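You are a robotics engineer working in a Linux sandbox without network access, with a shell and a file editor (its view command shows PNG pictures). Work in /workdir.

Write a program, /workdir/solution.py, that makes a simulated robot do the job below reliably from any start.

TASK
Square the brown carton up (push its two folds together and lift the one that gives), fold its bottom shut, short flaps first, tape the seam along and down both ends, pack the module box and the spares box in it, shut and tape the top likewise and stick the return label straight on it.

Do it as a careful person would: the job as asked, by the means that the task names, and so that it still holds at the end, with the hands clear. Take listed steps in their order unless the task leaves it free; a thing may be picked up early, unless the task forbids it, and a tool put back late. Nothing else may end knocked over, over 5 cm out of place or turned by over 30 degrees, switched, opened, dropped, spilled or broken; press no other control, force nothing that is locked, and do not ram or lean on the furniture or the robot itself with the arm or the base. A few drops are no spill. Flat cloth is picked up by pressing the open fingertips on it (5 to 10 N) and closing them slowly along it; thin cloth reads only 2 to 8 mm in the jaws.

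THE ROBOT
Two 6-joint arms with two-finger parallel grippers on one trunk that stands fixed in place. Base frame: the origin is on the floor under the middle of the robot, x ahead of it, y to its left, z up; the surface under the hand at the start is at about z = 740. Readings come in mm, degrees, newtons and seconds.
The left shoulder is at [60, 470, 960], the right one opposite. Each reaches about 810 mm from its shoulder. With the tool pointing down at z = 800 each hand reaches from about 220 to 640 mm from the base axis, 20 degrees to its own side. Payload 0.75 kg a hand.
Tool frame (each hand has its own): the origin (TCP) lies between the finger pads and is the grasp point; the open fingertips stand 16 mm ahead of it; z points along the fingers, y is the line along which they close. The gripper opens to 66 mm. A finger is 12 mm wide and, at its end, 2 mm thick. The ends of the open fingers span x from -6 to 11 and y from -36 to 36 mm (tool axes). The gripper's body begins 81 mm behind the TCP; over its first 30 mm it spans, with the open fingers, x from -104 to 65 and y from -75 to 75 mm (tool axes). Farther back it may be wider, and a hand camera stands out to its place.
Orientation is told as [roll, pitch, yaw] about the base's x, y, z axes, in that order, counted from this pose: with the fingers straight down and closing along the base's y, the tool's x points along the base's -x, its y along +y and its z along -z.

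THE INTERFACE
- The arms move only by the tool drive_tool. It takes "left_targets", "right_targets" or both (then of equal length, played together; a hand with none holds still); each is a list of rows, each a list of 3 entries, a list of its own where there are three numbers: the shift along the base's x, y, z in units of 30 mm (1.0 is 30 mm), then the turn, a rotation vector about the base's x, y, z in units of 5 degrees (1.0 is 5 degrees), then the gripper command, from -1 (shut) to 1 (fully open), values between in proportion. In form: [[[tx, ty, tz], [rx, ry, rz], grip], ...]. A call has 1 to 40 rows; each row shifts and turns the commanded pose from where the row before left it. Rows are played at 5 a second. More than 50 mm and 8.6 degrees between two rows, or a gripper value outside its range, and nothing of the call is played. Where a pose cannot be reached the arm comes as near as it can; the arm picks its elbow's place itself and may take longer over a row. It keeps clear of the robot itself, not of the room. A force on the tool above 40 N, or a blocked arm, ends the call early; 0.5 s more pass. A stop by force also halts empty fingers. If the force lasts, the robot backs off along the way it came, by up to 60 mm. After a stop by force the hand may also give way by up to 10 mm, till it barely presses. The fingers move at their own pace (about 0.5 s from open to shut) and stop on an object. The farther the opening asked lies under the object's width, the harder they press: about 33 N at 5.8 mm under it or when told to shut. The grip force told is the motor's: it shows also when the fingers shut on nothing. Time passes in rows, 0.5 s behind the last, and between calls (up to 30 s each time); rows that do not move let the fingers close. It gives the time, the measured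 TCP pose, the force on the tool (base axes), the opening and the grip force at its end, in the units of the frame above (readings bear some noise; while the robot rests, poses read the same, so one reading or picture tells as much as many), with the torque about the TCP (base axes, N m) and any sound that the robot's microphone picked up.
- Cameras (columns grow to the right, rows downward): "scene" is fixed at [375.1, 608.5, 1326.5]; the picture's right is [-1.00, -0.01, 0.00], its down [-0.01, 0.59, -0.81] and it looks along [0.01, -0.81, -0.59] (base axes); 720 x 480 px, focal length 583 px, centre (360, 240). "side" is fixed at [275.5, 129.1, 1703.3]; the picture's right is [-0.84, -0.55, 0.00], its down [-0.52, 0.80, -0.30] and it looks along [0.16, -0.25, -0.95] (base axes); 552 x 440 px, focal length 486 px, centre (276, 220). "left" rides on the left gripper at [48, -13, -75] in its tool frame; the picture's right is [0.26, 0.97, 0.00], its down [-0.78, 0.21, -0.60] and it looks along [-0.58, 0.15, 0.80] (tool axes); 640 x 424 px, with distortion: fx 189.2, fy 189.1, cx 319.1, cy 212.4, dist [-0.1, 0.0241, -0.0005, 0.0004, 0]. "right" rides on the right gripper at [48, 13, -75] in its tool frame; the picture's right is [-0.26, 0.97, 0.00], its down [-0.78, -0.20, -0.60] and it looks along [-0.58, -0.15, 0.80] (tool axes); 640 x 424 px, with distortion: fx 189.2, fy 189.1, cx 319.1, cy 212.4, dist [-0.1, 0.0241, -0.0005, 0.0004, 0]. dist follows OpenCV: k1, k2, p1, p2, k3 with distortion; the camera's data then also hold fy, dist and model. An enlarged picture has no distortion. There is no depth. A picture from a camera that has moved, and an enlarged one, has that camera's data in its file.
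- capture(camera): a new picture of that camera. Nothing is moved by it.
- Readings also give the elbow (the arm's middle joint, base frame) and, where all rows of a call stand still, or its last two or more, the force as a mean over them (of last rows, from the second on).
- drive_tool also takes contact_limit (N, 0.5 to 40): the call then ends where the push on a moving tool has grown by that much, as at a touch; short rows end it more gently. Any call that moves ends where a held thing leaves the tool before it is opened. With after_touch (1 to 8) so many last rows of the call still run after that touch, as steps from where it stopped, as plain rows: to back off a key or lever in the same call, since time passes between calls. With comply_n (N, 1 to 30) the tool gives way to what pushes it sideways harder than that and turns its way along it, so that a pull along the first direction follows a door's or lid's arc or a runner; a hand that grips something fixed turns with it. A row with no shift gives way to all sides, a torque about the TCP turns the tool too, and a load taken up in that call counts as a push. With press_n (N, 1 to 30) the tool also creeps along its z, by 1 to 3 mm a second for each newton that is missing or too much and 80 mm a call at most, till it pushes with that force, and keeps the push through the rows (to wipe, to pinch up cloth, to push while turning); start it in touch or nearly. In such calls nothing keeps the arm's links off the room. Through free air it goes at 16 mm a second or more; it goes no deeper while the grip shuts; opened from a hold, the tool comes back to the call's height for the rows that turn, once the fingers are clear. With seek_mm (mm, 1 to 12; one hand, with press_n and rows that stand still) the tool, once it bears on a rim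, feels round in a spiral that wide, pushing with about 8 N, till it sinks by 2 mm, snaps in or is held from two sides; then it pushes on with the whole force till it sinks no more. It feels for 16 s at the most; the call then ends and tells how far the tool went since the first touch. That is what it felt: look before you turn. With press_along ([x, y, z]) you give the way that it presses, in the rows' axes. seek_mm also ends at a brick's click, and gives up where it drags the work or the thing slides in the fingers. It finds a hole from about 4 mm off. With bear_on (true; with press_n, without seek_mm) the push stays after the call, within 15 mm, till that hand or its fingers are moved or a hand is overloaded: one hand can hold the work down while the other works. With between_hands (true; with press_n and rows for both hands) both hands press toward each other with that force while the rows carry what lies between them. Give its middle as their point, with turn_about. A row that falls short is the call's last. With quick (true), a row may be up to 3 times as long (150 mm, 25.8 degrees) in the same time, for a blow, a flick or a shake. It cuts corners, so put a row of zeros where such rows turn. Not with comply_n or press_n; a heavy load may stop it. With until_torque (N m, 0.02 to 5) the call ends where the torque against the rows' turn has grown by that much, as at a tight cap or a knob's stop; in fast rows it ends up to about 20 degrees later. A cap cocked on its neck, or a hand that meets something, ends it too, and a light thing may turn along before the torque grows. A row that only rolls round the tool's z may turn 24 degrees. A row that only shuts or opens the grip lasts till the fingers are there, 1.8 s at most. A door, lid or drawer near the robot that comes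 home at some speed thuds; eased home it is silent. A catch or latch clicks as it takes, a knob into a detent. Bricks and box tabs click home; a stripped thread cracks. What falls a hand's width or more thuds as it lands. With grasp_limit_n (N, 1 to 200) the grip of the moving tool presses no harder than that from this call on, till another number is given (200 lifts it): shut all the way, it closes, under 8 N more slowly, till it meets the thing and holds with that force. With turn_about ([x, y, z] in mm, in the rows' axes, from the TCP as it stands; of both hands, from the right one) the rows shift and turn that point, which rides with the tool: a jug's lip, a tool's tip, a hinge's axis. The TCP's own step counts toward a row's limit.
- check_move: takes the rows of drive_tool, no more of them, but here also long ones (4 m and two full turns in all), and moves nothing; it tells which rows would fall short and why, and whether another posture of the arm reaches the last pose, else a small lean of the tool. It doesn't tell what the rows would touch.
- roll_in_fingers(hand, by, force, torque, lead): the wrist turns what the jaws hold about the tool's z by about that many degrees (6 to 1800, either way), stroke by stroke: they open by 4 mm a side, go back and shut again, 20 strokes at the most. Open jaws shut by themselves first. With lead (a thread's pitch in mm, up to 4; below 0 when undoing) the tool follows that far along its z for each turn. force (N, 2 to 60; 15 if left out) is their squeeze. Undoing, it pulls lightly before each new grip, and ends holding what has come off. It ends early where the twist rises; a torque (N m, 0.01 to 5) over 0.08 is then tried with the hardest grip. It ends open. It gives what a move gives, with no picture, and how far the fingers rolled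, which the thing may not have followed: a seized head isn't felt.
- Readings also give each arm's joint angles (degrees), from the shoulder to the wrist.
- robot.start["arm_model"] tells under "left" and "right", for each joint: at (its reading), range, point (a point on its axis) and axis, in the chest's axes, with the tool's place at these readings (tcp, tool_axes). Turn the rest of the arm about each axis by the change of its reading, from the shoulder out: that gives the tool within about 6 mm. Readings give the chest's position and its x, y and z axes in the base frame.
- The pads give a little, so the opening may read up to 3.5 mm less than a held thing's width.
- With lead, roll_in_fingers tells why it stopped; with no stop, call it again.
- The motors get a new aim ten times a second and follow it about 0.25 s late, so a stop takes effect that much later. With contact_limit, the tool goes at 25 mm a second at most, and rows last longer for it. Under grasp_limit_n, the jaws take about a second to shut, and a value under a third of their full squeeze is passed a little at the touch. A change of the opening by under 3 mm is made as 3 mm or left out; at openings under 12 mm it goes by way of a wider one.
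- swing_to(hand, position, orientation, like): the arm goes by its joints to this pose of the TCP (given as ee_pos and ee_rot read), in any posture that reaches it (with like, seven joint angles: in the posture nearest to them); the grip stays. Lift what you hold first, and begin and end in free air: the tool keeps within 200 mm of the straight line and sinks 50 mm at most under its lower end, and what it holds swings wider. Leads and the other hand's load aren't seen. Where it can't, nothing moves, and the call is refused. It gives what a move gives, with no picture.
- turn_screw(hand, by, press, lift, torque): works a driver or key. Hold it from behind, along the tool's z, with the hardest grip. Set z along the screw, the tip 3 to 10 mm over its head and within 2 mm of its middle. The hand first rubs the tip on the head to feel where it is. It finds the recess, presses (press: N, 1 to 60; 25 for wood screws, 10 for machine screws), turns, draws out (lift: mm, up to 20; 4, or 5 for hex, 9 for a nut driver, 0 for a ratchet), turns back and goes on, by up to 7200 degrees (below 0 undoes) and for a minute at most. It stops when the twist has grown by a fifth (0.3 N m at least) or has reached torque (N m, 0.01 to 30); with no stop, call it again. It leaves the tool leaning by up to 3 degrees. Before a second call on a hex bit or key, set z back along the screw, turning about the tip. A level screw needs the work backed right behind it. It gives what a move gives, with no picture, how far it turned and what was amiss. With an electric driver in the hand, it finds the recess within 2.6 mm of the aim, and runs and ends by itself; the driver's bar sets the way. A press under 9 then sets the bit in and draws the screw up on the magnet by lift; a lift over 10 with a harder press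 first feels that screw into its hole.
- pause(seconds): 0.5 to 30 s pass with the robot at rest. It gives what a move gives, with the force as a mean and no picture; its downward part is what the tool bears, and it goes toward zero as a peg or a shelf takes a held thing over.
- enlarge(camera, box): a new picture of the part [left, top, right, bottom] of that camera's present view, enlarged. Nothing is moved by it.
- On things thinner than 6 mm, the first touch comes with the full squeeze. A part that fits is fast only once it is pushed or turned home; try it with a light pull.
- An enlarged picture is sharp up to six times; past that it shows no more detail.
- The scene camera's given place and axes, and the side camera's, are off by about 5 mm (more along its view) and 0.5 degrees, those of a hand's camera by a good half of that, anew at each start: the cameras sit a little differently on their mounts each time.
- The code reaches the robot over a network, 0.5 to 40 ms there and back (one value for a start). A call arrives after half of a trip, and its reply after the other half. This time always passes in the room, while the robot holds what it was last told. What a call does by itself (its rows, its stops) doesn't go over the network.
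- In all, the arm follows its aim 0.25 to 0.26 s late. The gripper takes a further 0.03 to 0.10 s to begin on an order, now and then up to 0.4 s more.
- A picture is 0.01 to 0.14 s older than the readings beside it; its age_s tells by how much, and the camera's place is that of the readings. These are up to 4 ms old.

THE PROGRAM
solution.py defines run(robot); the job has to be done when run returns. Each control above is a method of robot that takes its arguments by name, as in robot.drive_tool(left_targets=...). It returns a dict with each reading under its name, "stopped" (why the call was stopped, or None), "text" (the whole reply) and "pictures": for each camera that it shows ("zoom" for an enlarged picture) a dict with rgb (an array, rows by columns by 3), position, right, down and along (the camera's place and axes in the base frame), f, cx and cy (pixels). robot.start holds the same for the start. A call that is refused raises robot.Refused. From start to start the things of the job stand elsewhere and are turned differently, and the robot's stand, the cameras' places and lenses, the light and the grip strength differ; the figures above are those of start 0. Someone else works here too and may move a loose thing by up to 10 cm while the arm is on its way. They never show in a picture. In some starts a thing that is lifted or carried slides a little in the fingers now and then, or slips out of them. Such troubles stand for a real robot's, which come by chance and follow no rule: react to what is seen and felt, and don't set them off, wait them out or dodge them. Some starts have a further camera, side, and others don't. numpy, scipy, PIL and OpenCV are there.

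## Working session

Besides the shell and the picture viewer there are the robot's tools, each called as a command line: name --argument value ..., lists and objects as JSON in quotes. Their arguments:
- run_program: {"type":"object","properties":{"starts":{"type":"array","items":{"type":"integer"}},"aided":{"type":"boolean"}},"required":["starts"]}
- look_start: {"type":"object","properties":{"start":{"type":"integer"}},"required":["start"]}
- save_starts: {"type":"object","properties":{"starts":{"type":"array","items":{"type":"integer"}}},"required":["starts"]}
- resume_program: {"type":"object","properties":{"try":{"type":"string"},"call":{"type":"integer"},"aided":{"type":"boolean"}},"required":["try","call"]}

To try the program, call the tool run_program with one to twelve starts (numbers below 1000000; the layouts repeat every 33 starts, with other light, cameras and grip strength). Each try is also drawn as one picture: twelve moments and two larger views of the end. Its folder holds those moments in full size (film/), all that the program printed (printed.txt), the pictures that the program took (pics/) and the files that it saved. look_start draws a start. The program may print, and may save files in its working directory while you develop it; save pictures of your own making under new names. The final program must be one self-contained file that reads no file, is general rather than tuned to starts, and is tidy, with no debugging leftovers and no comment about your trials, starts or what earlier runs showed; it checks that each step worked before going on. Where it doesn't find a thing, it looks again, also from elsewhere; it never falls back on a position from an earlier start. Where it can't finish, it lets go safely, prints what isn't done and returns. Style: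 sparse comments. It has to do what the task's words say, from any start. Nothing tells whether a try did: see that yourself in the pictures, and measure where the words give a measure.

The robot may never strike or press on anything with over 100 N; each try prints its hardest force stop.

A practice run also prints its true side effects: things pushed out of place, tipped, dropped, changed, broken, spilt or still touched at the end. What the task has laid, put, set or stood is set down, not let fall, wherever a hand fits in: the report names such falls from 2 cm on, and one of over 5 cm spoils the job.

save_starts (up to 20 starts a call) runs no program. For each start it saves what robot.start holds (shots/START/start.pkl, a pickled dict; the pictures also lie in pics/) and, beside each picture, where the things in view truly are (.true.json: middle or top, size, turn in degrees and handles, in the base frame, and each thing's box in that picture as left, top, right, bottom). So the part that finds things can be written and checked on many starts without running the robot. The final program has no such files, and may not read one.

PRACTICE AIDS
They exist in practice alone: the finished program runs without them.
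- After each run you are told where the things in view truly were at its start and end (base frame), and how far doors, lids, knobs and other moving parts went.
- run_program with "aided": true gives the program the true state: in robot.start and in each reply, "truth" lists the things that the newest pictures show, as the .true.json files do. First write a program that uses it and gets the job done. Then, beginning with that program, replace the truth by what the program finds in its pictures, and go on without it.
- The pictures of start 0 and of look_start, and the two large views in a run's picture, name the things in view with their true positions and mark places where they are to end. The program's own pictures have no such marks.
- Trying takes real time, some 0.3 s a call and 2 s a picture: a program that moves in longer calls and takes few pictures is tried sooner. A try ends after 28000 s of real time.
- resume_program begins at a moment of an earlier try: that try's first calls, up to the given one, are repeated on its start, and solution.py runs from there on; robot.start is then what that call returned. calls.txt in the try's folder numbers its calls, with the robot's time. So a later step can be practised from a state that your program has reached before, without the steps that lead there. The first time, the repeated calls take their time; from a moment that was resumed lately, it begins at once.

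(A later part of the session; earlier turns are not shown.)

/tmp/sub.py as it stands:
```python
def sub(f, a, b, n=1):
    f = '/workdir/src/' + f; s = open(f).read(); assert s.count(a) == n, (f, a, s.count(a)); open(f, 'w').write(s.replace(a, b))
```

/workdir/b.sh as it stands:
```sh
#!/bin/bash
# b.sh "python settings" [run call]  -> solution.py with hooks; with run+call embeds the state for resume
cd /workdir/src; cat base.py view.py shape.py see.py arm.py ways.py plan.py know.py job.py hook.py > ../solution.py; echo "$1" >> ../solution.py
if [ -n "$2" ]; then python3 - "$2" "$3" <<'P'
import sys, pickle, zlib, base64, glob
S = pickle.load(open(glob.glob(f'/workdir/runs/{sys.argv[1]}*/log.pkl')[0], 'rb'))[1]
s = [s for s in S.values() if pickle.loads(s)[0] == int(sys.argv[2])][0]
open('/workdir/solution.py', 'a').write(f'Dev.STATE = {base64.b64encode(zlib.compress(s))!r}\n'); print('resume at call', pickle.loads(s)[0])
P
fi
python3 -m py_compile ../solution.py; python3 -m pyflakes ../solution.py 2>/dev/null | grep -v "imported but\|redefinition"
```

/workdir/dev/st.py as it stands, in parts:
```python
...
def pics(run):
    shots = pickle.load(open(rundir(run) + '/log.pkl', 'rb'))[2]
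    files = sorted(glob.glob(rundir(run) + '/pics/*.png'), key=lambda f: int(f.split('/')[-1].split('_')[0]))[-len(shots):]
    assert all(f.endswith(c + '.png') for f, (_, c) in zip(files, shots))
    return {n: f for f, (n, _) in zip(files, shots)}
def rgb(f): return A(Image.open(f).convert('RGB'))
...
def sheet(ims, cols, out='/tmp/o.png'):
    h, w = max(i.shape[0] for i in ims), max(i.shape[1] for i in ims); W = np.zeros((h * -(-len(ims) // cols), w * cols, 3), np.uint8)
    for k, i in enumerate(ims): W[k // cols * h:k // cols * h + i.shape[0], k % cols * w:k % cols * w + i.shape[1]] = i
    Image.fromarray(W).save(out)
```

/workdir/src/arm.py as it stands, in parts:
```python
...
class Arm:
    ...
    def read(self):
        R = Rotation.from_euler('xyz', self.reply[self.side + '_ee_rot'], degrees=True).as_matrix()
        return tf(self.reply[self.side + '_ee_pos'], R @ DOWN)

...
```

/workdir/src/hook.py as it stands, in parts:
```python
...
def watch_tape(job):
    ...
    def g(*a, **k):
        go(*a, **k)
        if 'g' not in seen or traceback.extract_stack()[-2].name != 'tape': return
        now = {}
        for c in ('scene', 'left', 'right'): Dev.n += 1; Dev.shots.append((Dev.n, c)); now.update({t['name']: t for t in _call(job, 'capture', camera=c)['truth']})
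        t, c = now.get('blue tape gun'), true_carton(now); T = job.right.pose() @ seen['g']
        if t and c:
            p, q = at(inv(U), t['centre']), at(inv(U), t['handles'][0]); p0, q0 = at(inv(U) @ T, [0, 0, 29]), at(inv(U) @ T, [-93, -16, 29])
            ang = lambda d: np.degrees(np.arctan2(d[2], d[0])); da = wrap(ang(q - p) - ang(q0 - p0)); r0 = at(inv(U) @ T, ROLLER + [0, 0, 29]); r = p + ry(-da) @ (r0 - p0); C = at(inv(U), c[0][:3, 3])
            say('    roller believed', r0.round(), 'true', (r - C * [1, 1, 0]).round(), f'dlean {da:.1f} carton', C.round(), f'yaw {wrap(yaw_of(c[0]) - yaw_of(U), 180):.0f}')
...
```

```bash
cd /workdir; cat > /tmp/t2.py <<'E'
import glob,re,sys
for f in sorted(sum((glob.glob(f'runs/{r}_*/log.txt') for r in sys.argv[1:]),[])):
    L=open(f).read().split('\n')
    for i,l in enumerate(L):
        if 'MARK tape' in l:
            seg=[]
            for m in L[i+1:i+90]:
                if 'MARK' in m or 'STEP' in m: break
                seg.append(m)
            H=[re.search(r'm(\S+) \[(.*?)\] \[(.*?)\](.*)',m) for m in seg if 'HELD tape' in m]
            mv=[m for m in seg if ' tape:' in m or 'roll_o' in m]
            def s(m):
                c=''.join('S' if w.strip()=='snap' else 'r' if w.strip()=='rip' else '?' for w in m.split('heard:')[1].split(',')) if 'heard:' in m else '.'
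                return f'({c})' if 'roll_o' in m else c[0] if len(set(c))==1 else c
            E=[m.split('ENDS')[1] for m in seg if 'ENDS' in m]
            print(f.split('/')[1][:12].ljust(12), l.split()[0].ljust(5), ' '.join(h[3].split()[1].rjust(5) for h in H), ''.join(map(s,mv)), E[0] if E else '', H[-1][4][10:].split('handle')[0] if H else '')
E
python3 /tmp/t2.py 139
```

```text
139_start140 [278]  -0.6   0.4 .......(r)(r)..rr....r.(r)(.)(.)(.).S  [True, False] e [-1 4 2] 
139_start140 [376]  -1.4  -0.6 ........(r)(r)..rr....r.(r)(.)(.)(.).S  [True, False] e [0 5 2] 
139_start140 [473]  -0.5 .  e [-1 -3 -0] 
139_start140 [530]  -0.5 .  e [-1 -3 -0] 
139_start140 [588]  -0.3 .  e [-1 -3 0] 
139_start140 [646]  -0.5 .  e [0 -1 -2] 
139_start140 [705]    -0 .  e [-1 -3 -0] 
139_start140 [764]  -0.8 .  e [-1 -3 0] 
139_start143 [191]  -1.9  -6.5 .....(r)(r).r.r....r.(r)(r).S  [True, True] e [1 1 1] 
139_start143 [538]  -0.9   0.5 ......r(r)(r)r..r....r.(r)(r).S  [True, True] e [1 0 1] 
139_start144 [265]  -8.9  -0.2 ......(r)(r)..rr....r.(r)(r).S  [True, True] e [1 4 -5] 
139_start144 [637]  -7.9  -1.4 ........(r)(r)..rr....r.(r)(r).S  [True, True] e [1 3 -4] 
139_start147 [309]  -8.4  -0.6 .....r(.)(r)..rr....r.(r)(.)(.)(.).S  [True, False] e [-0 5 -0] 
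139_start147 [404]    -9  -0.3 .........(r)(r)..rr....r.(r)(.)(.)(.).S  [True, False] e [-0 5 -0] 
139_start147 [504]  -9.2  -0.4 .........(r)(r)..rr....r.(r)(.)(.)(.).S  [True, False] e [0 5 1] 
139_start147 [603]  -5.2  -0.6 ........(r)(r)r..r....r.(r)(.)(.)(.).S  [True, False] e [0 6 0] 
139_start147 [702] -10.1   0.1 .........(r)(r)..rr....r.(r)(.)(.)(.).S  [True, False] e [1 5 0] 
139_start147 [801]  -4.9  -6.1 ........(r)(r)r..r....r.(r)(.)(.)(.).S  [True, False] e [-0 5 -0] 
139_start147 [899]   -10  -0.2 .........(r)(r)..rr....r.(.)(.)(S)(r)rS  [True, False] e [-0 5 0] 
139_start147 [999]  -9.6  -0.3 .........(r)(r)..rr....r.(r)(.)(.)(.).S  [True, False] e [0 5 1] 
139_start151 [217]  -6.2  -1.3 .......(r)(r)..rr....r.(r)(.)(.)(.).S  [True, False] e [1 -2 2] 
139_start151 [314]     0  -1.4 .......(r)(rr)..rr....r.(r)(r)rS  [True, True] e [1 -1 2] 
139_start151 [716]  -0.7  -0.8 ........(r)(r).r.r....r.(r)(r).S  [True, True] e [1 -1 3] 
139_start156 [261]  -6.9  -1.3 .....(r)(r)..rr....r.(r)(r).S  [True, True] e [1 2 4] 
139_start156 [567]  -9.4  -0.5 .....(r)(r)..rr....r.(r)(r).S  [True, True] e [2 2 4] 
139_start157 [218] -10.1  -0.8 ......(r)(r)r..r....r.(r)(r).S.  [True, True] e [2 1 -4] 
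139_start157 [531]  -9.1  -1.2 .....(r)(r)..rr....r.(r)(r).S  [True, True] e [2 1 -4] 
139_start160 [239]  -9.9   0.3 .....(r)(r)..rr....r.(r)(.)(.)(.).S  [True, False] e [1 -1 1] 
139_start160 [332]  -9.1     1 .....r(r)(r)..rr....r.(r)(r).S  [True, True] e [2 -0 -0] 
139_start160 [644]  -9.7   0.3 .......(r)(r)..rr....r.(r)(.)(.)(.).S  [True, False] e [1 0 0] 
139_start160 [739]  -9.5   0.5 .....(r)(r).r.r....r.(r)(r).S  [True, True] e [2 -0 1] 
```

```bash
cd /workdir; W=190 ./L 139_start147 309 354 | grep -v "SEE\|put_ba\|set_do\|review"; echo; W=190 ./L 139_start160 239 283 | grep  "roll_o\|tape:" | tail -9;  echo; W=190 ./L 139_start160 332 375 | grep  "roll_o\|tape:" | tail -7; echo;  W=190 ./L 139_start140 278 325 | grep  "roll_o\|tape:" | tail -9; sed -n 66,84p src/shape.py
```

```text
[309] lift:1514 r [371 -382 812] e[1 1 1] 1d F[6 3 -14] w21.7
[309] MARK tape
[310] HELD tape gun m0.77 [3.9 -1.1 6 ] [1.4 -8.4 0.6] err centre [5 -1 -3] handle [6 -2 -5]
[311] tape:1858 r [416 -555 935] e[-135 -230 -123] 105d F[-7 -2 -4] w21.7
[312] tape:1858 r [550 -326 1055] e[-1 -2 -3] 1d F[2 0 0] w21.7
[315] HELD tape gun m0.87 [0.4 0.9 -3.4] [0.6 0.6 0.8] err centre [0 5 0] handle [0 6 0]
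[316] tape:1863 r [558 -330 997] e[1 -3 -1] 1d F[-1 0 -1] w21.7
[317] tape:1864 r [558 -328 997] e[1 -2 0] F[8 -1 -4] w21.7
[318] tape:1864 r [557 -326 996] e[0 0 -1] F[11 -2 -3] w21.7
[319] tape:1866 r [545 -316 991] e[0 -2 -6] 1d F[17 -2 -5] w21.7 heard: rip
[320] roll_o:1844 l [327 -108 917] e[3 2 4] 1d F[-3 -2 24] o | r [542 -313 993] e[-6 5 1] 2d F[-7 -4 -5] w22.4
[321] roll_o:1844 l [327 -108 917] e[3 3 4] 1d F[-2 -2 24] o | r [542 -312 1021] e[-6 6 -5] 2d F[7 -5 -11] w22.8 heard: rip
[322] tape:1868 l [327 -108 917] e[3 3 4] 1d F[2 -8 24] o | r [537 -307 1061] e[1 -1 -6] 1d F[5 1 -10] w22.0
[323] tape:1869 r [503 -270 1075] e[2 1 -1] 1d F[14 2 2] w22.0
[324] tape:1870 r [502 -273 1072] e[1 -2 -3] 1d F[10 1 6] w22.0 heard: rip
[325] tape:1871 r [430 -201 1085] e[-5 3 -4] 1d F[9 2 7] w22.0 heard: rip, rip, rip
[326] tape:1872 l [322 -113 942] e[-1 -2 -1] 1d F[0 -3 -7] w66.1
[327] tape:1873 l [353 -63 945] e[2 1 2] F[-8 8 0] w32.9
[328] tape:1874 l [353 -63 917] e[2 0 6] F[1 0 8] w32.9
[329] tape:1875 l [353 -64 917] e[1 0 5] F[-2 2 23] w32.9
[330] tape:1876 r [233 -3 1065] e[-6 5 -7] 3d F[1 -11 -2] w22.0 heard: rip, rip, rip, rip, rip
[331] tape:1877 l [352 -63 917] e[0 0 5] 1d F[7 -6 26] w32.9 | r [191 42 1019] e[1 2 0] 1d F[1 -10 -4] w21.7
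[332] roll_o:1844 l [352 -63 917] e[1 1 5] 1d F[9 -10 24] w32.9 | r [195 37 1017] e[3 -2 7] 2d F[-4 2 2] w22.0 heard: rip
[333] roll_o:1844 l [353 -62 917] e[1 1 5] F[9 -10 25] w33.2 | r [186 42 1001] e[-6 2 18] 4d F[-9 10 10] w21.7
[334] roll_o:1844 l [352 -62 917] e[1 2 5] 1d F[8 -9 25] w33.2 | r [185 42 999] e[-6 2 16] 5d F[-9 12 10] w21.7
[335] roll_o:1844 l [352 -62 917] e[1 2 5] 1d F[6 -6 23] w33.2 | r [185 41 999] e[-6 2 16] 5d F[-10 10 8] w21.7
[336] tape:1880 r [182 51 993] e[3 0 0] 1d F[1 -15 -4] w21.7
[337] tape:1882 r [398 -163 1153] e[2 2 -2] F[-6 -3 -11] w21.7 heard: snap
[338] seal:1905 l [351 -62 923] e[0 2 -4] 1d F[2 -2 -5] w32.9
[339] seal:1906 l [357 -14 989] e[2 1 -2] F[10 -9 -2] w32.9
[351] ends_t:1889 r [474 -340 1050] e[3 -5 -3] 1d F[-12 0 -5] w49.7
[354] ENDS [True, False]
[354] TROUBLE the tape has not run from end to end seal:1914

[258] tape:1875 l [357 -79 914] e[1 2 3] 2d F[7 -8 24] w32.8
[259] tape:1876 r [243 -23 1065] e[-2 5 -4] 2d F[0 -11 0] w22.1 heard: rip, rip, rip, rip, rip
[260] tape:1877 l [356 -77 914] e[-1 4 3] 2d F[3 -3 23] w33.0 | r [198 20 1020] e[1 1 2] 1d F[1 -9 -4] w21.8
[261] roll_o:1844 l [356 -77 914] e[-1 4 3] 2d F[5 -6 20] w33.1 | r [200 17 1017] e[3 -2 8] 2d F[-4 6 2] w22.1 heard: rip
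[262] roll_o:1844 l [360 -75 914] e[3 6 2] 2d F[6 -5 20] w33.0 | r [194 20 1000] e[-4 1 18] 4d F[-8 9 9] w21.8
[263] roll_o:1844 l [360 -75 914] e[4 6 2] 2d F[11 -12 22] w33.0 | r [193 20 999] e[-4 2 17] 4d F[-9 10 8] w21.8
[264] roll_o:1844 l [360 -75 914] e[4 6 2] 2d F[15 -14 23] w33.0 | r [193 20 999] e[-4 1 17] 4d F[-11 12 8] w21.8
[265] tape:1880 r [185 31 994] e[-1 0 2] F[3 -14 -2] w21.8
[266] tape:1882 r [405 -182 1150] e[3 1 -3] 1d F[-7 -6 -13] w21.8 heard: snap

[352] tape:1875 l [353 -78 915] e[0 0 3] F[7 -9 22] w33.0
[353] tape:1876 r [237 -26 1062] e[-3 2 -7] 2d F[2 -11 -1] w22.2 heard: rip, rip, rip, rip
[354] tape:1877 l [353 -76 915] e[0 2 3] 1d F[5 -5 23] w33.0 | r [192 16 1018] e[2 -1 0] F[1 -6 -3] w21.8
[355] roll_o:1844 l [354 -74 915] e[1 3 3] F[4 -3 22] w33.4 | r [196 11 1012] e[5 -6 3] 2d F[-4 3 0] w21.9 heard: rip
[356] roll_o:1844 l [356 -73 915] e[3 4 3] F[4 -3 22] w33.8 | r [196 10 985] e[6 -6 3] 2d F[-5 6 1] w21.9 heard: rip
[357] tape:1880 r [179 26 991] e[1 -2 0] 1d F[1 -14 -4] w21.9
[358] tape:1882 r [403 -176 1147] e[1 2 -6] F[-8 -5 -12] w21.9 heard: snap

[299] tape:1875 l [411 -86 915] e[1 1 3] F[-2 0 20] w32.5
[300] tape:1876 r [299 -14 1066] e[-7 8 -1] 2d F[1 -11 0] w21.7 heard: rip, rip, rip, rip
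[301] tape:1877 l [411 -84 915] e[1 3 3] 1d F[-2 1 23] w32.5 | r [262 35 1022] e[-3 4 5] 1d F[0 -7 -3] w21.7
[302] roll_o:1844 l [412 -84 915] e[2 3 3] 1d F[9 -11 22] w32.8 | r [266 30 1015] e[0 -1 8] 2d F[-3 4 0] w21.8 heard: rip
[303] roll_o:1844 l [415 -82 915] e[5 5 3] F[9 -10 23] w32.9 | r [261 33 1000] e[-5 3 20] 4d F[-8 8 9] w21.7
[304] roll_o:1844 l [415 -82 915] e[5 6 3] F[3 -5 22] w33.0 | r [260 34 999] e[-5 3 19] 4d F[-7 9 7] w21.7
[305] roll_o:1844 l [415 -81 915] e[5 7 3] 1d F[-1 1 20] w33.4 | r [262 31 997] e[-3 0 17] 5d F[-7 2 5] w21.7
[306] tape:1880 r [252 47 993] e[-3 3 3] 1d F[-1 -7 -4] w21.7
[307] tape:1882 r [446 -194 1151] e[4 0 0] 1d F[-2 -1 -11] w21.7 heard: snap
    return thing


ROLLER, ROLL, HANDLE = A([141.5, -51, 0]), A([35, 9, 0]), A([-89.5, -17.5, 0])


def tape_gun():
    mid = A([0, 0, 29])
    strip = block(mid, [105, 1, 48]) @ rz(-42).T + [112, -3, 0]
    plate = A([[[-45, -30, 2], [135, -58, 2], [60, 30, 2], [-45, 12, 2]]], float)
    return Thing('tape gun', 360,
                 [('blue', block(HANDLE + mid, [128, 19.5, 30])), ('tape', drum(ROLL, 53.8, 5, 53)), ('blue', drum(ROLL, 37, 52, 53.5)),
                  ('other', drum(ROLLER, 12.5, 5, 53, 8)), ('other', strip), ('other', plate)],
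                 [(colours('tape'), circle(ROLL[:2], 47)), (colours('blue'), circle(ROLL[:2], 22)),
                  (colours('blue'), border(HANDLE[:2], (110, 6))), (SURFACES['blue'][1], border(HANDLE[:2] - [15, 0], (135, 60)))], 45.0)


def label_feeder():
    return Thing('label feeder', 360, [('dark', block([0, 37, 37], [118, 108, 74])), ('white', block([0, 0, 75], [64.5, 101, 0.4]))],
```

```bash
cd /workdir/src; PYTHONPATH=/tmp python3 - <<'E'
from sub import sub
sub('hook.py', "traceback.extract_stack()[-2].name != 'tape'", "traceback.extract_stack()[-2].name not in ('tape', 'roll_on_end')")
E
cd ..; ./b.sh "Dev.tries = 1; Dev.last=3; Dev.instead=watch_tape" 139_start147 309
```

```text
resume at call 309
```

resume_program --try "runs/139_start147" --call 309 --aided true

```text
start 147: the program ran to its end; ended at 649 s after 102 calls; force stops 0; side effects: none; picture: runs/140_start147/film.png
truly, at the start (base frame, mm): brown carton middle [319.0, -3.0, 742.0], turned -101.0 degrees; module box middle [344.0, 173.0, 755.0], turned 1.0 degrees; brown carton inside top [278.0, 5.0, 813.0], turned -101.0 degrees; spares box middle [273.0, 297.0, 756.0], turned 134.0 degrees; return label middle [503.0, 219.0, 815.0], turned -114.0 degrees; guide pin middle [390.0, 460.0, 753.0], turned -87.0 degrees; brown carton left wall middle [325.0, 26.0, 748.0], turned to 2.0 degrees (shut 90.0, open 0.0); guide pin middle [450.0, 460.0, 753.0], turned -95.0 degrees; brown carton left top flap middle [404.0, 11.0, 748.0], turned to 0.0 degrees (shut 90.0, open 0.0); brown carton front top flap middle [402.0, -20.0, 742.0], turned to 0.0 degrees (shut 90.0, open 0.0); brown carton back wall middle [292.0, -141.0, 751.0], turned to 178.0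 degrees (shut 90.0, open 0.0); brown carton back top flap middle [374.0, -157.0, 751.0], turned to 0.0 degrees (shut 90.0, open 0.0); power socket middle [325.0, 460.0, 749.0], turned 3.0 degrees; label feeder middle [533.0, 206.0, 777.0], turned -114.0 degrees; brown carton left bottom flap middle [247.0, 42.0, 748.0], turned to 0.0 degrees (shut 90.0, open 0.0); brown carton front bottom flap middle [237.0, 13.0, 742.0], turned to 0.0 degrees (shut 90.0, open 0.0)
truly, at the end (base frame, mm): brown carton middle [315.0, -196.0, 859.0], turned -43.0 degrees; module box middle [419.0, 330.0, 755.0], turned 0.0 degrees; brown carton inside top [364.0, -143.0, 901.0], turned -43.0 degrees; spares box middle [267.0, 377.0, 756.0], turned 113.0 degrees; return label middle [503.0, 219.0, 815.0], turned -114.0 degrees; brown carton left bottom flap middle [315.0, -99.0, 903.0], turned to 90.0 degrees (shut 90.0, open 0.0); brown carton front bottom flap middle [339.0, -170.0, 907.0], turned to 90.3 degrees (shut 90.0, open 0.0); brown carton back bottom flap middle [389.0, -117.0, 907.0], turned to 90.3 degrees (shut 90.0, open 0.0); brown carton left wall middle [289.0, -74.0, 859.0], turned to 89.6 degrees (shut 90.0, open 0.0); brown carton right bottom flap middle [413.0, -188.0, 903.0], turned to 90.0 degrees (shut 90.0, open 0.0); brown carton back wall middle [413.0, -91.0, 859.0], turned to 90.4 degrees (shut 90.0, open 0.0); brown carton right wall middle [439.0, -213.0, 859.0], turned to 89.6 degrees (shut 90.0, open 0.0); brown carton left top flap middle [289.0, -74.0, 779.0], turned to 0.0 degrees (shut 90.0, open 0.0); brown carton front top flap middle [316.0, -195.0, 775.0], turned to 1.5 degrees (shut 90.0, open 0.0); brown carton back top flap middle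 [413.0, -91.0, 775.0], turned to 0.5 degrees (shut 90.0, open 0.0); brown carton right top flap middle [439.0, -213.0, 779.0], turned to -0.0 degrees (shut 90.0, open 0.0)
truly, parts that move: brown carton left wall turns from 90 (shut) to 0 (open) degrees: 2 at the start, 2 to 135 on the way, 89.6 at the end; brown carton left top flap turns from 90 (shut) to 0 (open) degrees: 0 at the start, 0 to 0 on the way, 0 at the end; brown carton front top flap turns from 90 (shut) to 0 (open) degrees: 0 at the start, -0.7 to 7.2 on the way, 1.5 at the end; brown carton back wall turns from 90 (shut) to 0 (open) degrees: 178 at the start, 45 to 178 on the way, 90.4 at the end; brown carton back top flap turns from 90 (shut) to 0 (open) degrees: 0 at the start, -4.1 to 1.4 on the way, 0.5 at the end; brown carton left bottom flap turns from 90 (shut) to 0 (open) degrees: 0 at the start, 0 to 104.7 on the way, 90 at the end; brown carton front bottom flap turns from 90 (shut) to 0 (open) degrees: 0 at the start, 0 to 90.4 on the way, 90.3 at the end; brown carton right top flap turns from 90 (shut) to 0 (open) degrees: -0 at the start, -0 to -0 on the way, -0 at the end
```

```bash
cd /workdir; W=170 ./L 140_start147 309 420 | grep -v "SEE\|put_ba\|set_do\|review" | cut -c1-170
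```

```text
[309] STEP 3 shutting and taping its bottom
[309] MARK tape
[310] HELD tape gun m0.75 [3.8 -1.2 6.5] [1.6 -8.3 0.6] err centre [6 -1 -4] handle [6 -2 -6]
[311] g:2268 r [416 -556 935] e[-135 -231 -123] 105d F[-7 -2 -4] w21.7
[312] g:2268 r [551 -326 1055] e[0 -1 -3] 1d F[1 0 1] w21.7
[315] HELD tape gun m0.89 [0.8 0.9 -3.7] [0.7 0.7 0.8] err centre [0 5 -1] handle [1 6 0]
[316] g:2268 r [558 -330 996] e[1 -3 -1] 1d F[-2 1 -2] w21.7
[319]  roller believed [134 -1 -38] true [134 0 -35] dlean 0.0 carton [-5 -1 -49] yaw 0
[320] g:2268 r [557 -328 996] e[1 -1 -2] F[12 -2 -3] w21.7
[321] g:2268 r [557 -328 994] e[0 -1 -4] F[17 -2 -5] w21.7
[322] g:2268 r [557 -327 997] e[0 0 -1] F[3 1 -10] w21.7
[323] g:2268 r [545 -315 996] e[0 0 -2] F[17 -2 -4] w21.7
[326]  roller believed [115 -1 -38] true [117 0 -37] dlean 0.6 carton [-5 -1 -49] yaw 0
[327] g:2268 l [326 -108 917] e[3 2 4] 1d F[-3 -2 23] o | r [541 -313 998] e[-7 5 5] 2d F[-5 -4 -4] w22.4 heard: rip
[330]  roller believed [106 -4 -30] true [117 -3 -40] dlean 4.9 carton [-5 -1 -49] yaw 0
[331] g:2268 l [326 -108 917] e[3 3 4] 1d F[-2 -2 23] o | r [542 -312 1026] e[-6 6 1] 2d F[7 -4 -9] w22.4 heard: rip
[334]  roller believed [105 -3 -2] true [117 -2 -12] dlean 5.2 carton [-5 -1 -49] yaw 0
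[335] g:2268 l [327 -108 917] e[4 3 4] 1d F[-2 4 20] o | r [536 -306 1066] e[0 0 -1] F[5 0 -8] w22.0
[338]  roller believed [113 0 22] true [118 0 18] dlean 2.4 carton [-5 -1 -49] yaw -1
[339] g:2268 r [502 -271 1076] e[1 0 0] F[15 1 0] w22.0
[342]  roller believed [90 0 13] true [94 0 11] dlean 1.5 carton [-5 0 -49] yaw -1
[343] g:2268 r [501 -273 1074] e[0 -2 -2] 1d F[11 1 4] w22.0 heard: rip
[346]  roller believed [93 -2 10] true [91 -2 12] dlean 0.6 carton [-5 0 -49] yaw 0
[347] g:2268 r [430 -202 1086] e[-5 2 -3] 1d F[10 4 5] w22.0 heard: rip, rip, rip
[350]  roller believed [18 -5 10] true [15 -6 11] dlean 0.7 carton [-5 0 -49] yaw 0
[351] g:2268 l [323 -111 940] e[0 0 -3] F[2 -4 -5] w66.1
[354]  roller believed [17 -5 10] true [14 -7 12] dlean -1.1 carton [-5 2 -49] yaw 0
[355] g:2268 l [353 -62 944] e[2 2 1] F[-8 10 0] w32.9
[358]  roller believed [17 -5 10] true [12 -8 13] dlean -1.5 carton [-5 2 -49] yaw 0
[359] g:2268 l [354 -64 917] e[3 0 6] 1d F[1 0 7] w32.9
[362]  roller believed [17 -5 10] true [13 -8 12] dlean -1.1 carton [-5 2 -49] yaw 0
[363] g:2268 l [353 -64 917] e[2 0 5] 1d F[2 -3 24] w32.9
[366]  roller believed [17 -6 10] true [13 -8 12] dlean -1.2 carton [-5 2 -49] yaw 0
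[367] g:2268 r [233 -3 1070] e[-5 5 -1] 2d F[1 -11 -2] w22.0 heard: rip, rip, rip, rip, rip, rip
[370]  roller believed [-99 1 10] true [-95 -5 13] dlean 1.5 carton [-5 3 -49] yaw 0
[371] g:2268 l [354 -63 917] e[2 1 5] F[9 -12 27] w32.9 | r [192 42 1026] e[1 2 7] F[3 -16 -6] w21.7
[374]  roller believed [-125 3 -5] true [-124 -2 -4] dlean 0.1 carton [-5 3 -49] yaw 0
[375] g:2268 l [354 -62 917] e[3 2 5] F[6 -6 23] w33.2 | r [198 36 1021] e[6 -3 11] 2d F[-5 4 0] w22.0 heard: rip
[378]  roller believed [-107 2 2] true [-114 -5 -7] dlean -3.7 carton [-4 5 -49] yaw 1
[379] g:2268 l [355 -61 917] e[4 3 5] F[7 -7 23] w33.6 | r [188 41 1003] e[-3 2 20] 4d F[-6 2 7] w21.7
[382]  roller believed [-112 5 -10] true [-115 -6 -10] dlean 0.1 carton [-3 8 -49] yaw 2
[383] g:2268 l [355 -61 917] e[4 3 5] F[8 -9 24] w33.2 | r [188 41 1003] e[-3 2 20] 4d F[-8 9 8] w21.7
[386]  roller believed [-112 5 -10] true [-115 -7 -10] dlean 0.2 carton [-2 8 -49] yaw 2
[387] g:2268 l [355 -60 917] e[3 4 5] F[10 -10 23] w33.2 | r [188 41 1003] e[-3 1 19] 4d F[-8 6 6] w21.7
[390]  roller believed [-111 4 -10] true [-114 -9 -9] dlean 0.0 carton [-2 9 -49] yaw 2
[391] g:2268 r [180 52 999] e[1 1 7] 1d F[2 -15 -4] w21.7
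[394]  roller believed [-139 3 -31] true [-140 -8 -29] dlean 0.2 carton [-3 8 -48] yaw 2
[395] g:2268 r [399 -163 1156] e[3 3 0] 1d F[-4 -3 -11] w21.7 heard: snap
[398]  roller believed [2 6 70] true [0 -3 71] dlean 0.2 carton [-4 7 -48] yaw 2
[398] WHOLE False
[399] watch_:2279 l [352 -62 923] e[0 2 -4] 1d F[1 -3 -6] w32.9
[400] watch_:2279 l [357 -14 989] e[2 1 -2] F[10 -10 -1] w32.9
```

```bash
cd /workdir; ls runs/140_start147/pics | sort -n | sed -n '40,75p' | tr '\n' ' '; cat dev/st.py | head -40
```

```text
378_scene.png 379_left.json 379_left.png 380_right.json 380_right.png 382_scene.json 382_scene.png 383_left.json 383_left.png 384_right.json 384_right.png 386_scene.json 386_scene.png 387_left.json 387_left.png 388_right.json 388_right.png 390_scene.json 390_scene.png 391_left.json 391_left.png 392_right.json 392_right.png 394_scene.json 394_scene.png 395_left.json 395_left.png 396_right.json 396_right.png 398_scene.json 398_scene.png 399_left.json 399_left.png 400_right.json 400_right.png 402_scene.json import glob, time, sys, json
from PIL import Image
for f in 'base view shape see arm ways plan know job hook'.split(): exec(open(f'/workdir/src/{f}.py').read())
np.set_printoptions(suppress=True, linewidth=220, precision=1)
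def rundir(run): return glob.glob(f'/workdir/runs/{run}*')[0]
def state(run, n):
    S = pickle.load(open(rundir(run) + '/log.pkl', 'rb'))[1]
    d = thaw([s for s in S.values() if pickle.loads(s)[0] == n][0])[2]
    job = object.__new__(Job); job.__dict__.update(d); return job
def sees(run): return thaw(open(rundir(run) + '/log.pkl', 'rb').read())[0]
def pics(run):
    shots = pickle.load(open(rundir(run) + '/log.pkl', 'rb'))[2]
    files = sorted(glob.glob(rundir(run) + '/pics/*.png'), key=lambda f: int(f.split('/')[-1].split('_')[0]))[-len(shots):]
    assert all(f.endswith(c + '.png') for f, (_, c) in zip(files, shots))
    return {n: f for f, (n, _) in zip(files, shots)}
def rgb(f): return A(Image.open(f).convert('RGB'))
def lit(run, views):
    P = pics(run)
    for v in views: v.rgb = rgb(P[v.n])
    return views
def sheet(ims, cols, out='/tmp/o.png'):
    h, w = max(i.shape[0] for i in ims), max(i.shape[1] for i in ims); W = np.zeros((h * -(-len(ims) // cols), w * cols, 3), np.uint8)
    for k, i in enumerate(ims): W[k // cols * h:k // cols * h + i.shape[0], k % cols * w:k % cols * w + i.shape[1]] = i
    Image.fromarray(W).save(out)
```

```bash
cd /workdir; python3 - <<'E'
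exec(open('/workdir/dev/st.py').read())
P = pics('140_start147')
ims=[]
for n in (372, 376, 380):
    s = rgb(P[n]); ims.append(cv2.resize(s[120:340, 330:600], None, fx=2, fy=2, interpolation=cv2.INTER_CUBIC))
for n in (373, 377, 381):
    s = rgb(P[n]); ims.append(cv2.resize(s[40:424, 60:580], None, fx=1.03, fy=1.03))
sheet(ims, 3)
E
```

```text
(no output)
```

View /tmp/o.png

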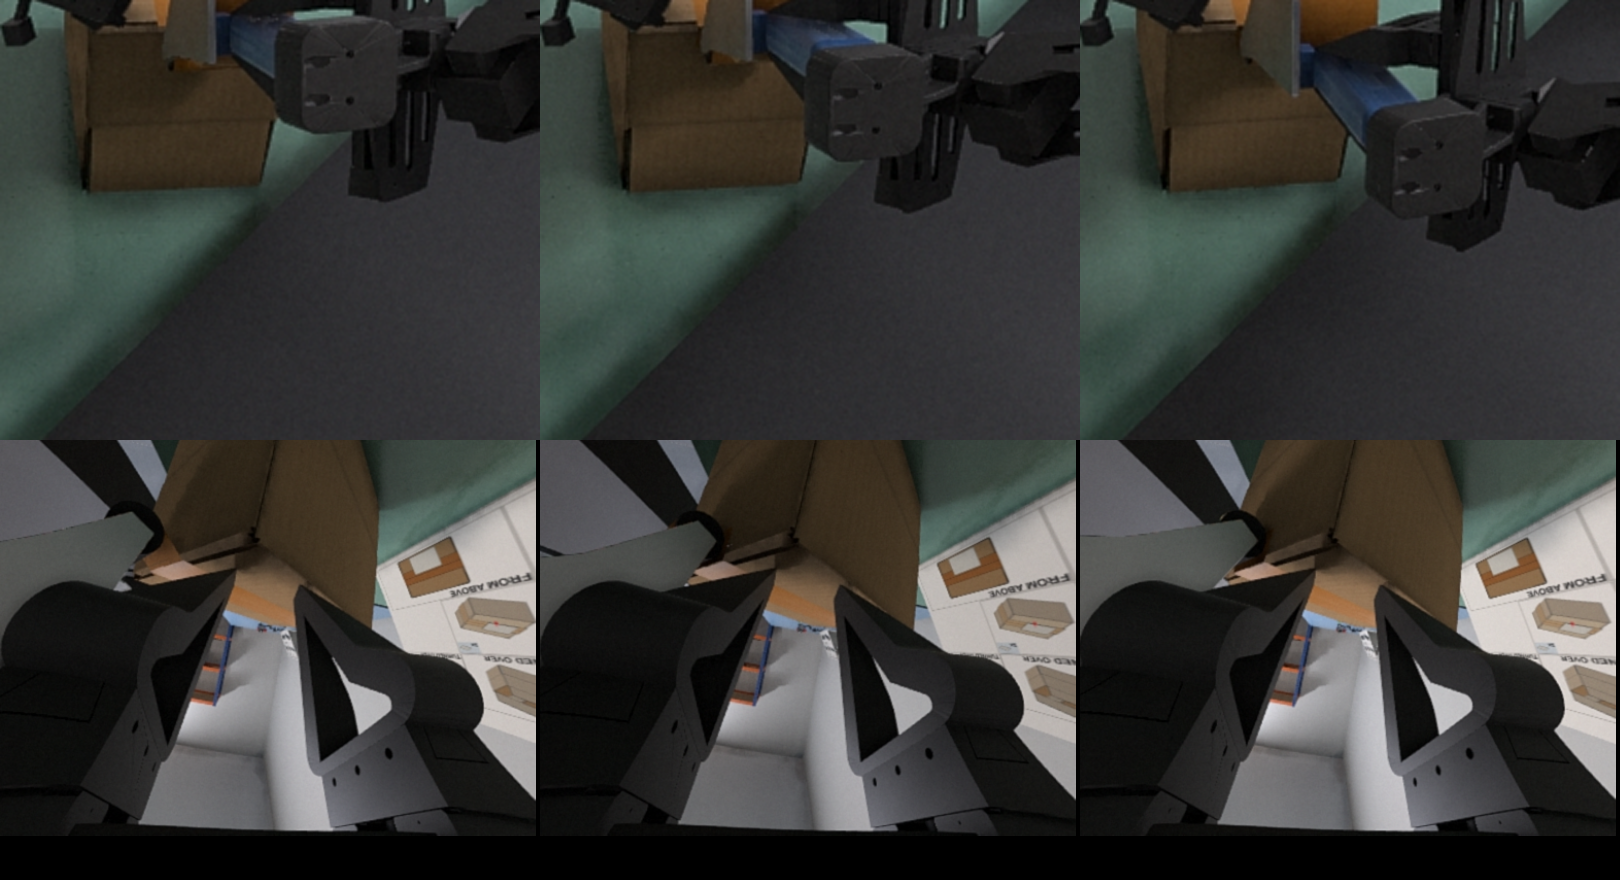

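```bash
cd /workdir; python3 - <<'E'
exec(open('/workdir/dev/st.py').read())
P = pics('140_start147')
ims=[]
for n in (369, 373, 377, 381, 385, 393):
    s = rgb(P[n]).astype(float); s = (255*(s/255)**0.55).astype(np.uint8); ims.append(cv2.resize(s[80:200, 130:290], None, fx=3.3, fy=3.3, interpolation=cv2.INTER_CUBIC))
sheet(ims, 3)
E
```

```text
(no output)
```

View /tmp/o.png

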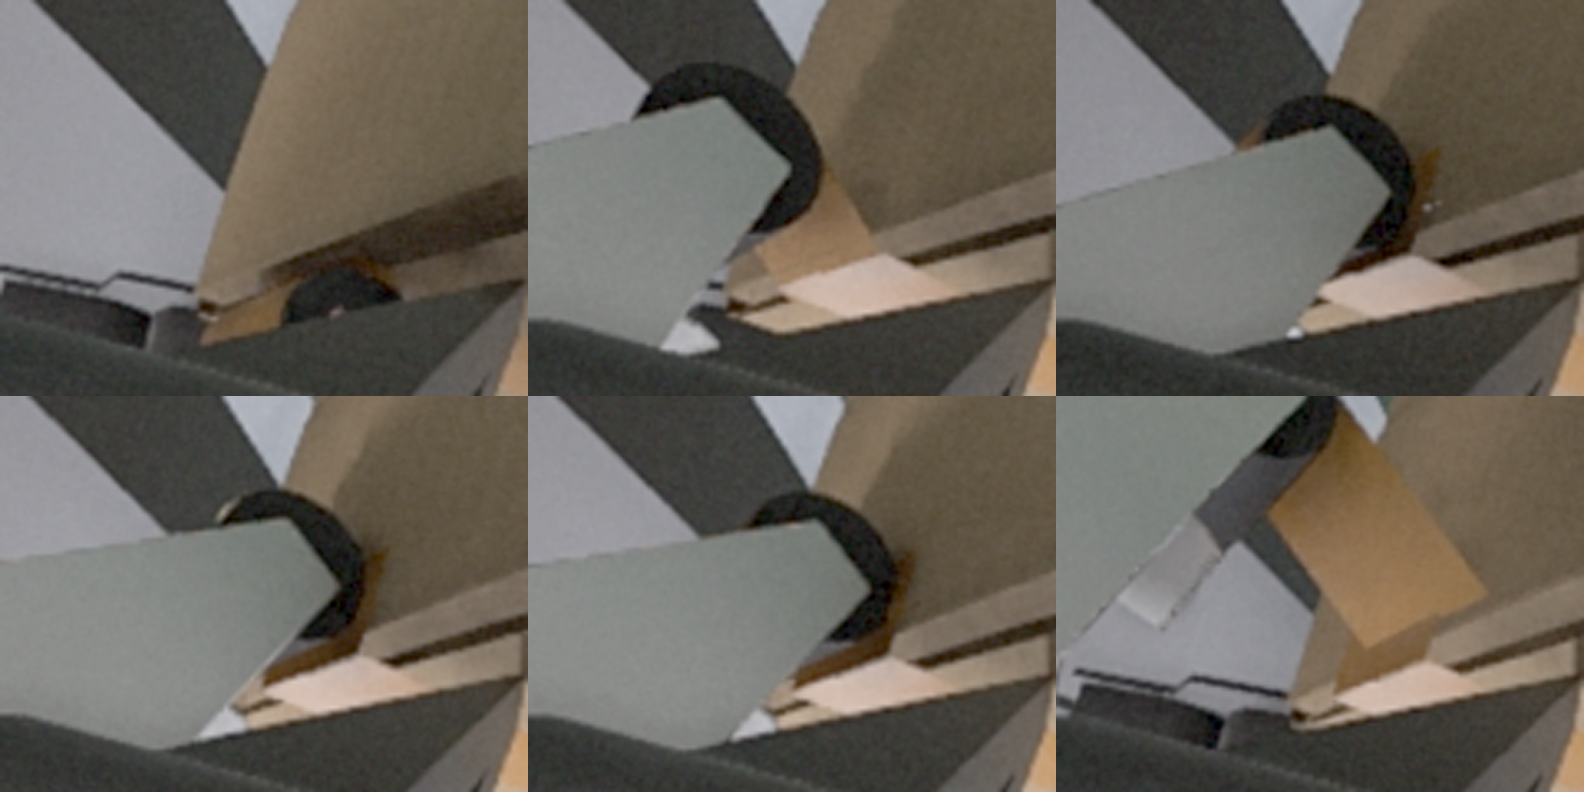

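```bash
cd /workdir; cat src/ways.py
```

```text
# ---------------------------------------------------------------- the ways of the hands

def bearing(h, p): return np.degrees(np.arctan2(*(A(p)[:2] - SHOULDER[h][:2])[::-1]))
def spare(ways): return min(ease(h, way)[0] for h, way in ways.items())


def easiest(h, ways, enough=12, room=None, avoid=None):
    """The first way with enough to spare in the joints, and to the room and the points to avoid; or else the best."""
    best = -999, None
    for way in ways:
        score = ease(h, way)[0]
        if room and score > best[0]:
            score = min(score, room(hand_cloud(way)).min() - 5)
        if avoid is not None and score > max(best[0], 0):
            score = min(score, gap(avoid, swept(h, way)) / 4)
        best = max(best, (score, way), key=lambda pair: pair[0])
        if best[0] > enough:
            break
    return best[1]


def dragging(C0, C1, room, high=0):
    """Two fingertips press the carton flat and slide it from C0 to C1. They turn with it, or swivel where room is short."""
    shares, ways = np.linspace(0, 1, 7), {}
    path = [blend(C0, C1, s) for s in shares]

    def way(h, p, aside, tilt, roll=0, swivel=turn_between(C0, C1)[2]):
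        head = bearing(h, at(path[3], p)) + aside
        poses = [tool(at(C, p), head + (s - 0.5) * swivel, tilt, roll) for C, s in zip(path, shares)]
        return [up(poses[0], 70 + high), *poses, up(poses[-1], 60 + high)]

    for h, points in (('left', ([-45, -20, 12], [-45, 35, 12], [-82, -95, 11])), ('right', ([175, 0, 13], [175, 70, 12]))):
        ways[h] = easiest(h, (way(h, p, aside, tilt) for p in points for aside in (0, 25, -25) for tilt in (15, 30, 42)), 24, room)
    swivels = (way('left', [-82, y, 11], 5, tilt, 45, swivel) for y in (-70, -35) for tilt in (30, 50) for swivel in (-25, -65))
    ways['left'] = easiest('left', [ways['left'], *swivels], 7, room)
    return ways


OVERBEND = 135  # folded card springs back, so the walls are taken well past square


def at_left_fold(C, x, z, tilt=45): return C @ tool([x, -25, z], 0, tilt, 90)
def at_right_fold(C, x, z, tilt=26): return C @ tool([x, -25, z], 180, tilt, -90)
def right_fold(a): return A([100 + 140 * cd(a), 0, 3.5 + 140 * sd(a)])
def closing(C, a): return C[:3, :3] @ unit([-100, 0, 3.5] - right_fold(a))


def lifting(C, a):
    """The fingertips in the groove of the right fold, with the walls at the angle a."""
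    x, _, z = right_fold(a) + 2 * A([cd(a / 2), 0, sd(a / 2)])
    return at_right_fold(C, x, z, np.interp(a, [0, 40, 80, 120], [26, 50, 50, 35]))


def arc(C, a0, a1): return [lifting(C, a) for a in np.linspace(a0, a1, int(abs(a1 - a0) / 5) + 2)[1:]]


def squaring(C):
    left = (-120, 90), (-110, 0), (-100, 0), (-115, 8), (-125, 40, 40), (-210, 190, 30)
    return {'left': [at_left_fold(C, *p) for p in left],
            'right': [at_right_fold(C, 262, 90), at_right_fold(C, 250, 0), *(lifting(C, a) for a in (0, 40, 80, 120, OVERBEND))]}


def landing(station):
    """Where the tube is stood: at the station, or nearer if its far wall would be out of reach there."""
    far = norm((at(place(station), [0, 72, 0]) - SHOULDER['right'])[:2])
    return station - np.interp(far, [543, 598], [0, 1]) * A([70, 0, 44])


def standing(tube, station):
    """The right hand pinches the upper wall of the lying tube and stands the tube on end; also the tube's poses."""
    M, E, a = tube.middle(), up(place(landing(station)), 120), tube.x[3]
    tipped = M @ tf([0, -73, -120], rx(-8)) @ tf([0, 73, 120])
    path = [up(blend(tipped, E, s), np.interp(s, [0, 0.3, 0.7, 1], [20, 55, 45, 15])) for s in np.linspace(0, 1, 11)] + [E]

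    def pinch(depth, askew=0):
        return tf([70 * cd(a), 70 * sd(a) + 1.75, 120], rx(-askew)) @ tf([0, askew, 16 - depth], DOWN)

    way = [up(M @ pinch(-20, 18), 60), M @ pinch(-12, 18), M @ pinch(50, 18)] + [T @ pinch(88) for T in [tipped, *path, up(E, 105)]]
    return easiest('right', ([T @ tf(R=rz(roll)) for T in way] for roll in (0, 180))), path


def lookouts(h, p):
    """Poses from which that hand's camera sees p, from its own side."""
    return ([eye(p, far, bearing(h, p) + SIGN[h] * aside, tilt)]
            for far in (330, 400, 470) for tilt in (40, 50, 30, 60) for aside in (0, 15, -15, 30, -30))


DIAGONAL = unit([89.4, -59.4, 0])


def fork(M, h, tilt, out=0.0):
    """Open fingers astride one of the two upright edges on the carton's DIAGONAL."""
    head = 45 + 90 * SIGN[h]
    return M @ tool(SIGN[h] * A([103.5, -73.5, 0]) + (33 - out - 6 * abs(cd(tilt))) * rz(head)[:, 0], head, tilt, 180)


def flipping(x0, x1, sense):
    """Both hands turn the carton over about its diagonal, from the place x0 to x1; also the carton's poses."""
    swerve = wrap(x1[2] - x0[2] + 67.2, 180)

    def pose(s, z):
        x = A(x0[:2]) + s * (A(x1[:2]) - x0[:2])
        return tf([*x, BENCH + z], rz(x0[2] + s * swerve) @ rv(sense * 180 * s * DIAGONAL)), 90 - 35 * cd(180 * s)

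    over = [pose(s, np.interp(s, [0, 0.15, 0.7, 1], [167, 220, 220, 160])) for s in np.linspace(0, 1, 19)]
    path = [pose(0, 97), pose(0, 147), *over, pose(1, 90), pose(1, 70)]
    first, last = path[0][0], path[-1][0]
    return {h: [up(fork(first, h, 55, 45), 60), fork(first, h, 55, 35)] + [fork(M, h, tilt) for M, tilt in path]
            + [fork(last, h, 125, 35), up(fork(last, h, 125, 35), 100)] for h in HANDS}, [M for M, _ in path]


def on_flap(U, side, a, x, tilt=0, roll=0, r=45):
    """Fingers astride a long flap that is folded in by a."""
    return U @ tf([0, 71.75 * side, 0], rx(side * a)) @ tool([x, 0, r], 0, tilt, roll)


def creasing(U, a):
    """The left hand pinches its long flap by the end, clear of the other one, and bends it in from the angle a."""
    def way(tilt, end):
        angles = *np.linspace(a, max(a, 42), 7), *np.linspace(max(a, 42), end, 4)[1:]
        poses = [on_flap(U, 1, b, -78, tilt, 0, 39) for b in angles]
        return [up(back(poses[0], 60), 10), *poses]

    return easiest('left', (way(*grip) for grip in ((64, 56), (70, 57), (58, 53), (48, 47))), 8)


def sliding(tube, station, h):
    """That hand takes a long flap, from above or by its end if the flaps lean in, and draws the carton to the station."""
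    U, V = tube.rim(), tube.rim([*station, 90])
    path = [U] + [up(blend(U, V, s), 3) for s in np.linspace(0, 1, 7)] + [V]
    x, tilts = (0, (0, -15, 15, -30, 30)) if max(tube.x[[4, 6]]) < 35 else (78, (-62, -50, -70))
    grips = (on_flap(np.eye(4), side, tube.x[5 + side], SIGN[h] * x, SIGN[h] * tilt, roll)
             for side in (-SIGN[h], SIGN[h]) for tilt in tilts for roll in (0, 180))
    return {h: easiest(h, ([back(U @ G, 60)] + [T @ G for T in path] for G in grips))}


def bending(tube, walls, flaps):
    """Each hand pinches a long flap; they bring the walls and these flaps to the given angles."""
    def way(side, *grip):
        angles = np.linspace(tube.x[[3, 5 + side]], [walls, flaps], 7)
        poses = [on_flap(tube.rim() @ tf(70 * side * A([cd(a), sd(a) - 1, 0])), side, b, *grip) for a, b in angles]
        return [back(poses[0], 60), *poses]

    left = easiest('left', (way(1, x, tilt, 0, 52) for x, tilt in ((-50, 35), (-50, 45), (-40, 25))), 8)
    return {'left': left, 'right': easiest('right', (way(-1, 25, tilt, roll) for tilt in (-15, -30, -22) for roll in (0, 180)), 8)}


def over_flap(a, r):
    """How far inward and up from its crease a fingertip lies on a flap that is folded in by a."""
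    return r * sd(a) - 3.5 * cd(a), r * cd(a) + 3.5 * sd(a)


def short_left(U, a):
    """The fingers are a little open, so that a pad bears on the flap; their backs would slip."""
    i, z = over_flap(a, np.interp(a, [60, 105], [55, 38]))
    return U @ tool([i - 103.75, -32, z - 4], 0, np.interp(a, [0, 90], [36, 48]), 90) @ tf([0, -11, 0])


def short_right(U, a):
    i, z = over_flap(a, 55)
    return U @ tf([68.75 - i, -3, z + 12], axes(-EZ, -EX))


def on_both_short(U): return U @ tf([0, -10, -4], axes(-EZ, -EX))
def on_both_long(U): return U @ tool([-55, 0, 5], 0, 40)


def long_flap(U, h, side, a):
    i, z = over_flap(a, np.interp(a, [20, 90], [57, 45]))
    y = side * (71.75 + np.interp(a, [-30, 0, 30], [18, 7, 2]) - i)
    return U @ (tool([-60, y, z], -30, 45) if h == 'left' else tool([10, y, z], 150, 25, 180))


def carrying(thing, P, Q, high, turn, tilt):
    """Take a box at P from above and set it down at Q."""
    G = tf(R=rz(turn)) @ tool([-15 + 1.3 * tilt, 0, thing.size[2] - 16], 0, tilt)
    return [up(P @ G, 75), up(P @ G, 28), P @ G, up(P @ G, BENCH + high - P[2, 3]), up(Q @ G, BENCH + high - Q[2, 3]), Q @ G]


def drawing(h, thing, Q, room):
    """The fingertips press on the box's lid and slide it to Q."""
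    P = thing.pose()
    tools = (tool([x * thing.size[0], 0, thing.size[2]], head, tilt) for x in (0, -0.25, 0.25) for tilt in (20, 40) for head in range(0, 360, 30))
    return easiest(h, ([back(P @ T, 70), back(P @ T, 15), P @ T, Q @ T, back(Q @ T, 70)] for T in tools), 12, room)


TAPE_PASS = (150, 0, 25), (116, -45, 35), (116, 14, 30), (0, 14, 0), (-112, 14, -45), (-116, -55, -62), (-140, -60, -30), (-140, 50, -25)


def gun_grip(askew=0, pitch=43, roll=180):
    """At the usual pitch the handle's end bears on the palm, so that the gun cannot swing down."""
    return tf([-44, -17, 26], rz(askew) @ ry(-pitch) @ rz(roll) @ DOWN)


def reaching_gun(G):
    grips = [G @ gun_grip(askew) for askew in (0, 3, -3, 6, -6)]
    return easiest('right', ([up(T, 55) @ tf(R=ry(pitch)), up(T, 28), T] for pitch in (8, 0) for T in grips), 4.5)


def shoving_gun(G0, G1, room):
    """Fingers from above slide the gun from G0 to G1."""
    grips = (gun_grip(0, pitch, roll) for pitch in (0, 8, -8) for roll in (180, 0))
    return easiest('right', ([up(G0 @ T, 55), up(G0 @ T, 28), G0 @ T, G1 @ T, up(G1 @ T, 60)] for T in grips), 8, room)


def rolling(U, x, z, lean):
    """The gun's pose with its roller at x, z in the plane of the seam."""
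    R = rz(180) @ ry(-lean) @ np.column_stack([-EZ, -EX, EY])
    return U @ tf([x, 0, z], R) @ tf(-ROLLER - [0, 0, 29])


def on_label(P, y, z, hold, tilt=68): return P @ tool([0, y, z], 90 + hold[0], tilt, hold[1])
def over_label(Q, y, z): return Q @ tool([0, y, z], -90, 25)
def label_place(U): return U @ tf([0, -33, 1.75], rz(-90))


def label_grip(hold):
    """The label's pose in the tool's frame; it droops from the fingertips."""
    return inv(on_label(np.eye(4), 0, 0, hold, 90)) @ tf(R=rx(-10)) @ tf([0, 35, 0])


def peeling(P, hold):
    return [on_label(P, y, z, hold) for y, z in ((-100, 60), (-70, 8), (-35, 0), (-36, 12), (-45, 50), (-100, 110))]


def laying(Q, hold):
    """The label's far edge is set down first, and the label is lowered about it."""
    way = [on_label(Q, 50 - 85 * cd(a), 85 * sd(a) + 1, hold, 62 + a / 5) for a in (30, 25, 20, 15, 10, 6)]
    return [up(way[0], 52), *way]


def label_hold(P, Q):
    """How the left hand best takes the label from P to Q: how far askew, and which finger on top."""
    def score(hold):
        (a, flipped), (b, still) = ease('left', peeling(P, hold)), ease('left', laying(Q, hold))
        return min(a, b, 8) + 4 * (flipped == still)

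    return max([(askew, roll) for askew in (0, -10, 10, -20, 20) for roll in (90, -90)], key=score)
```

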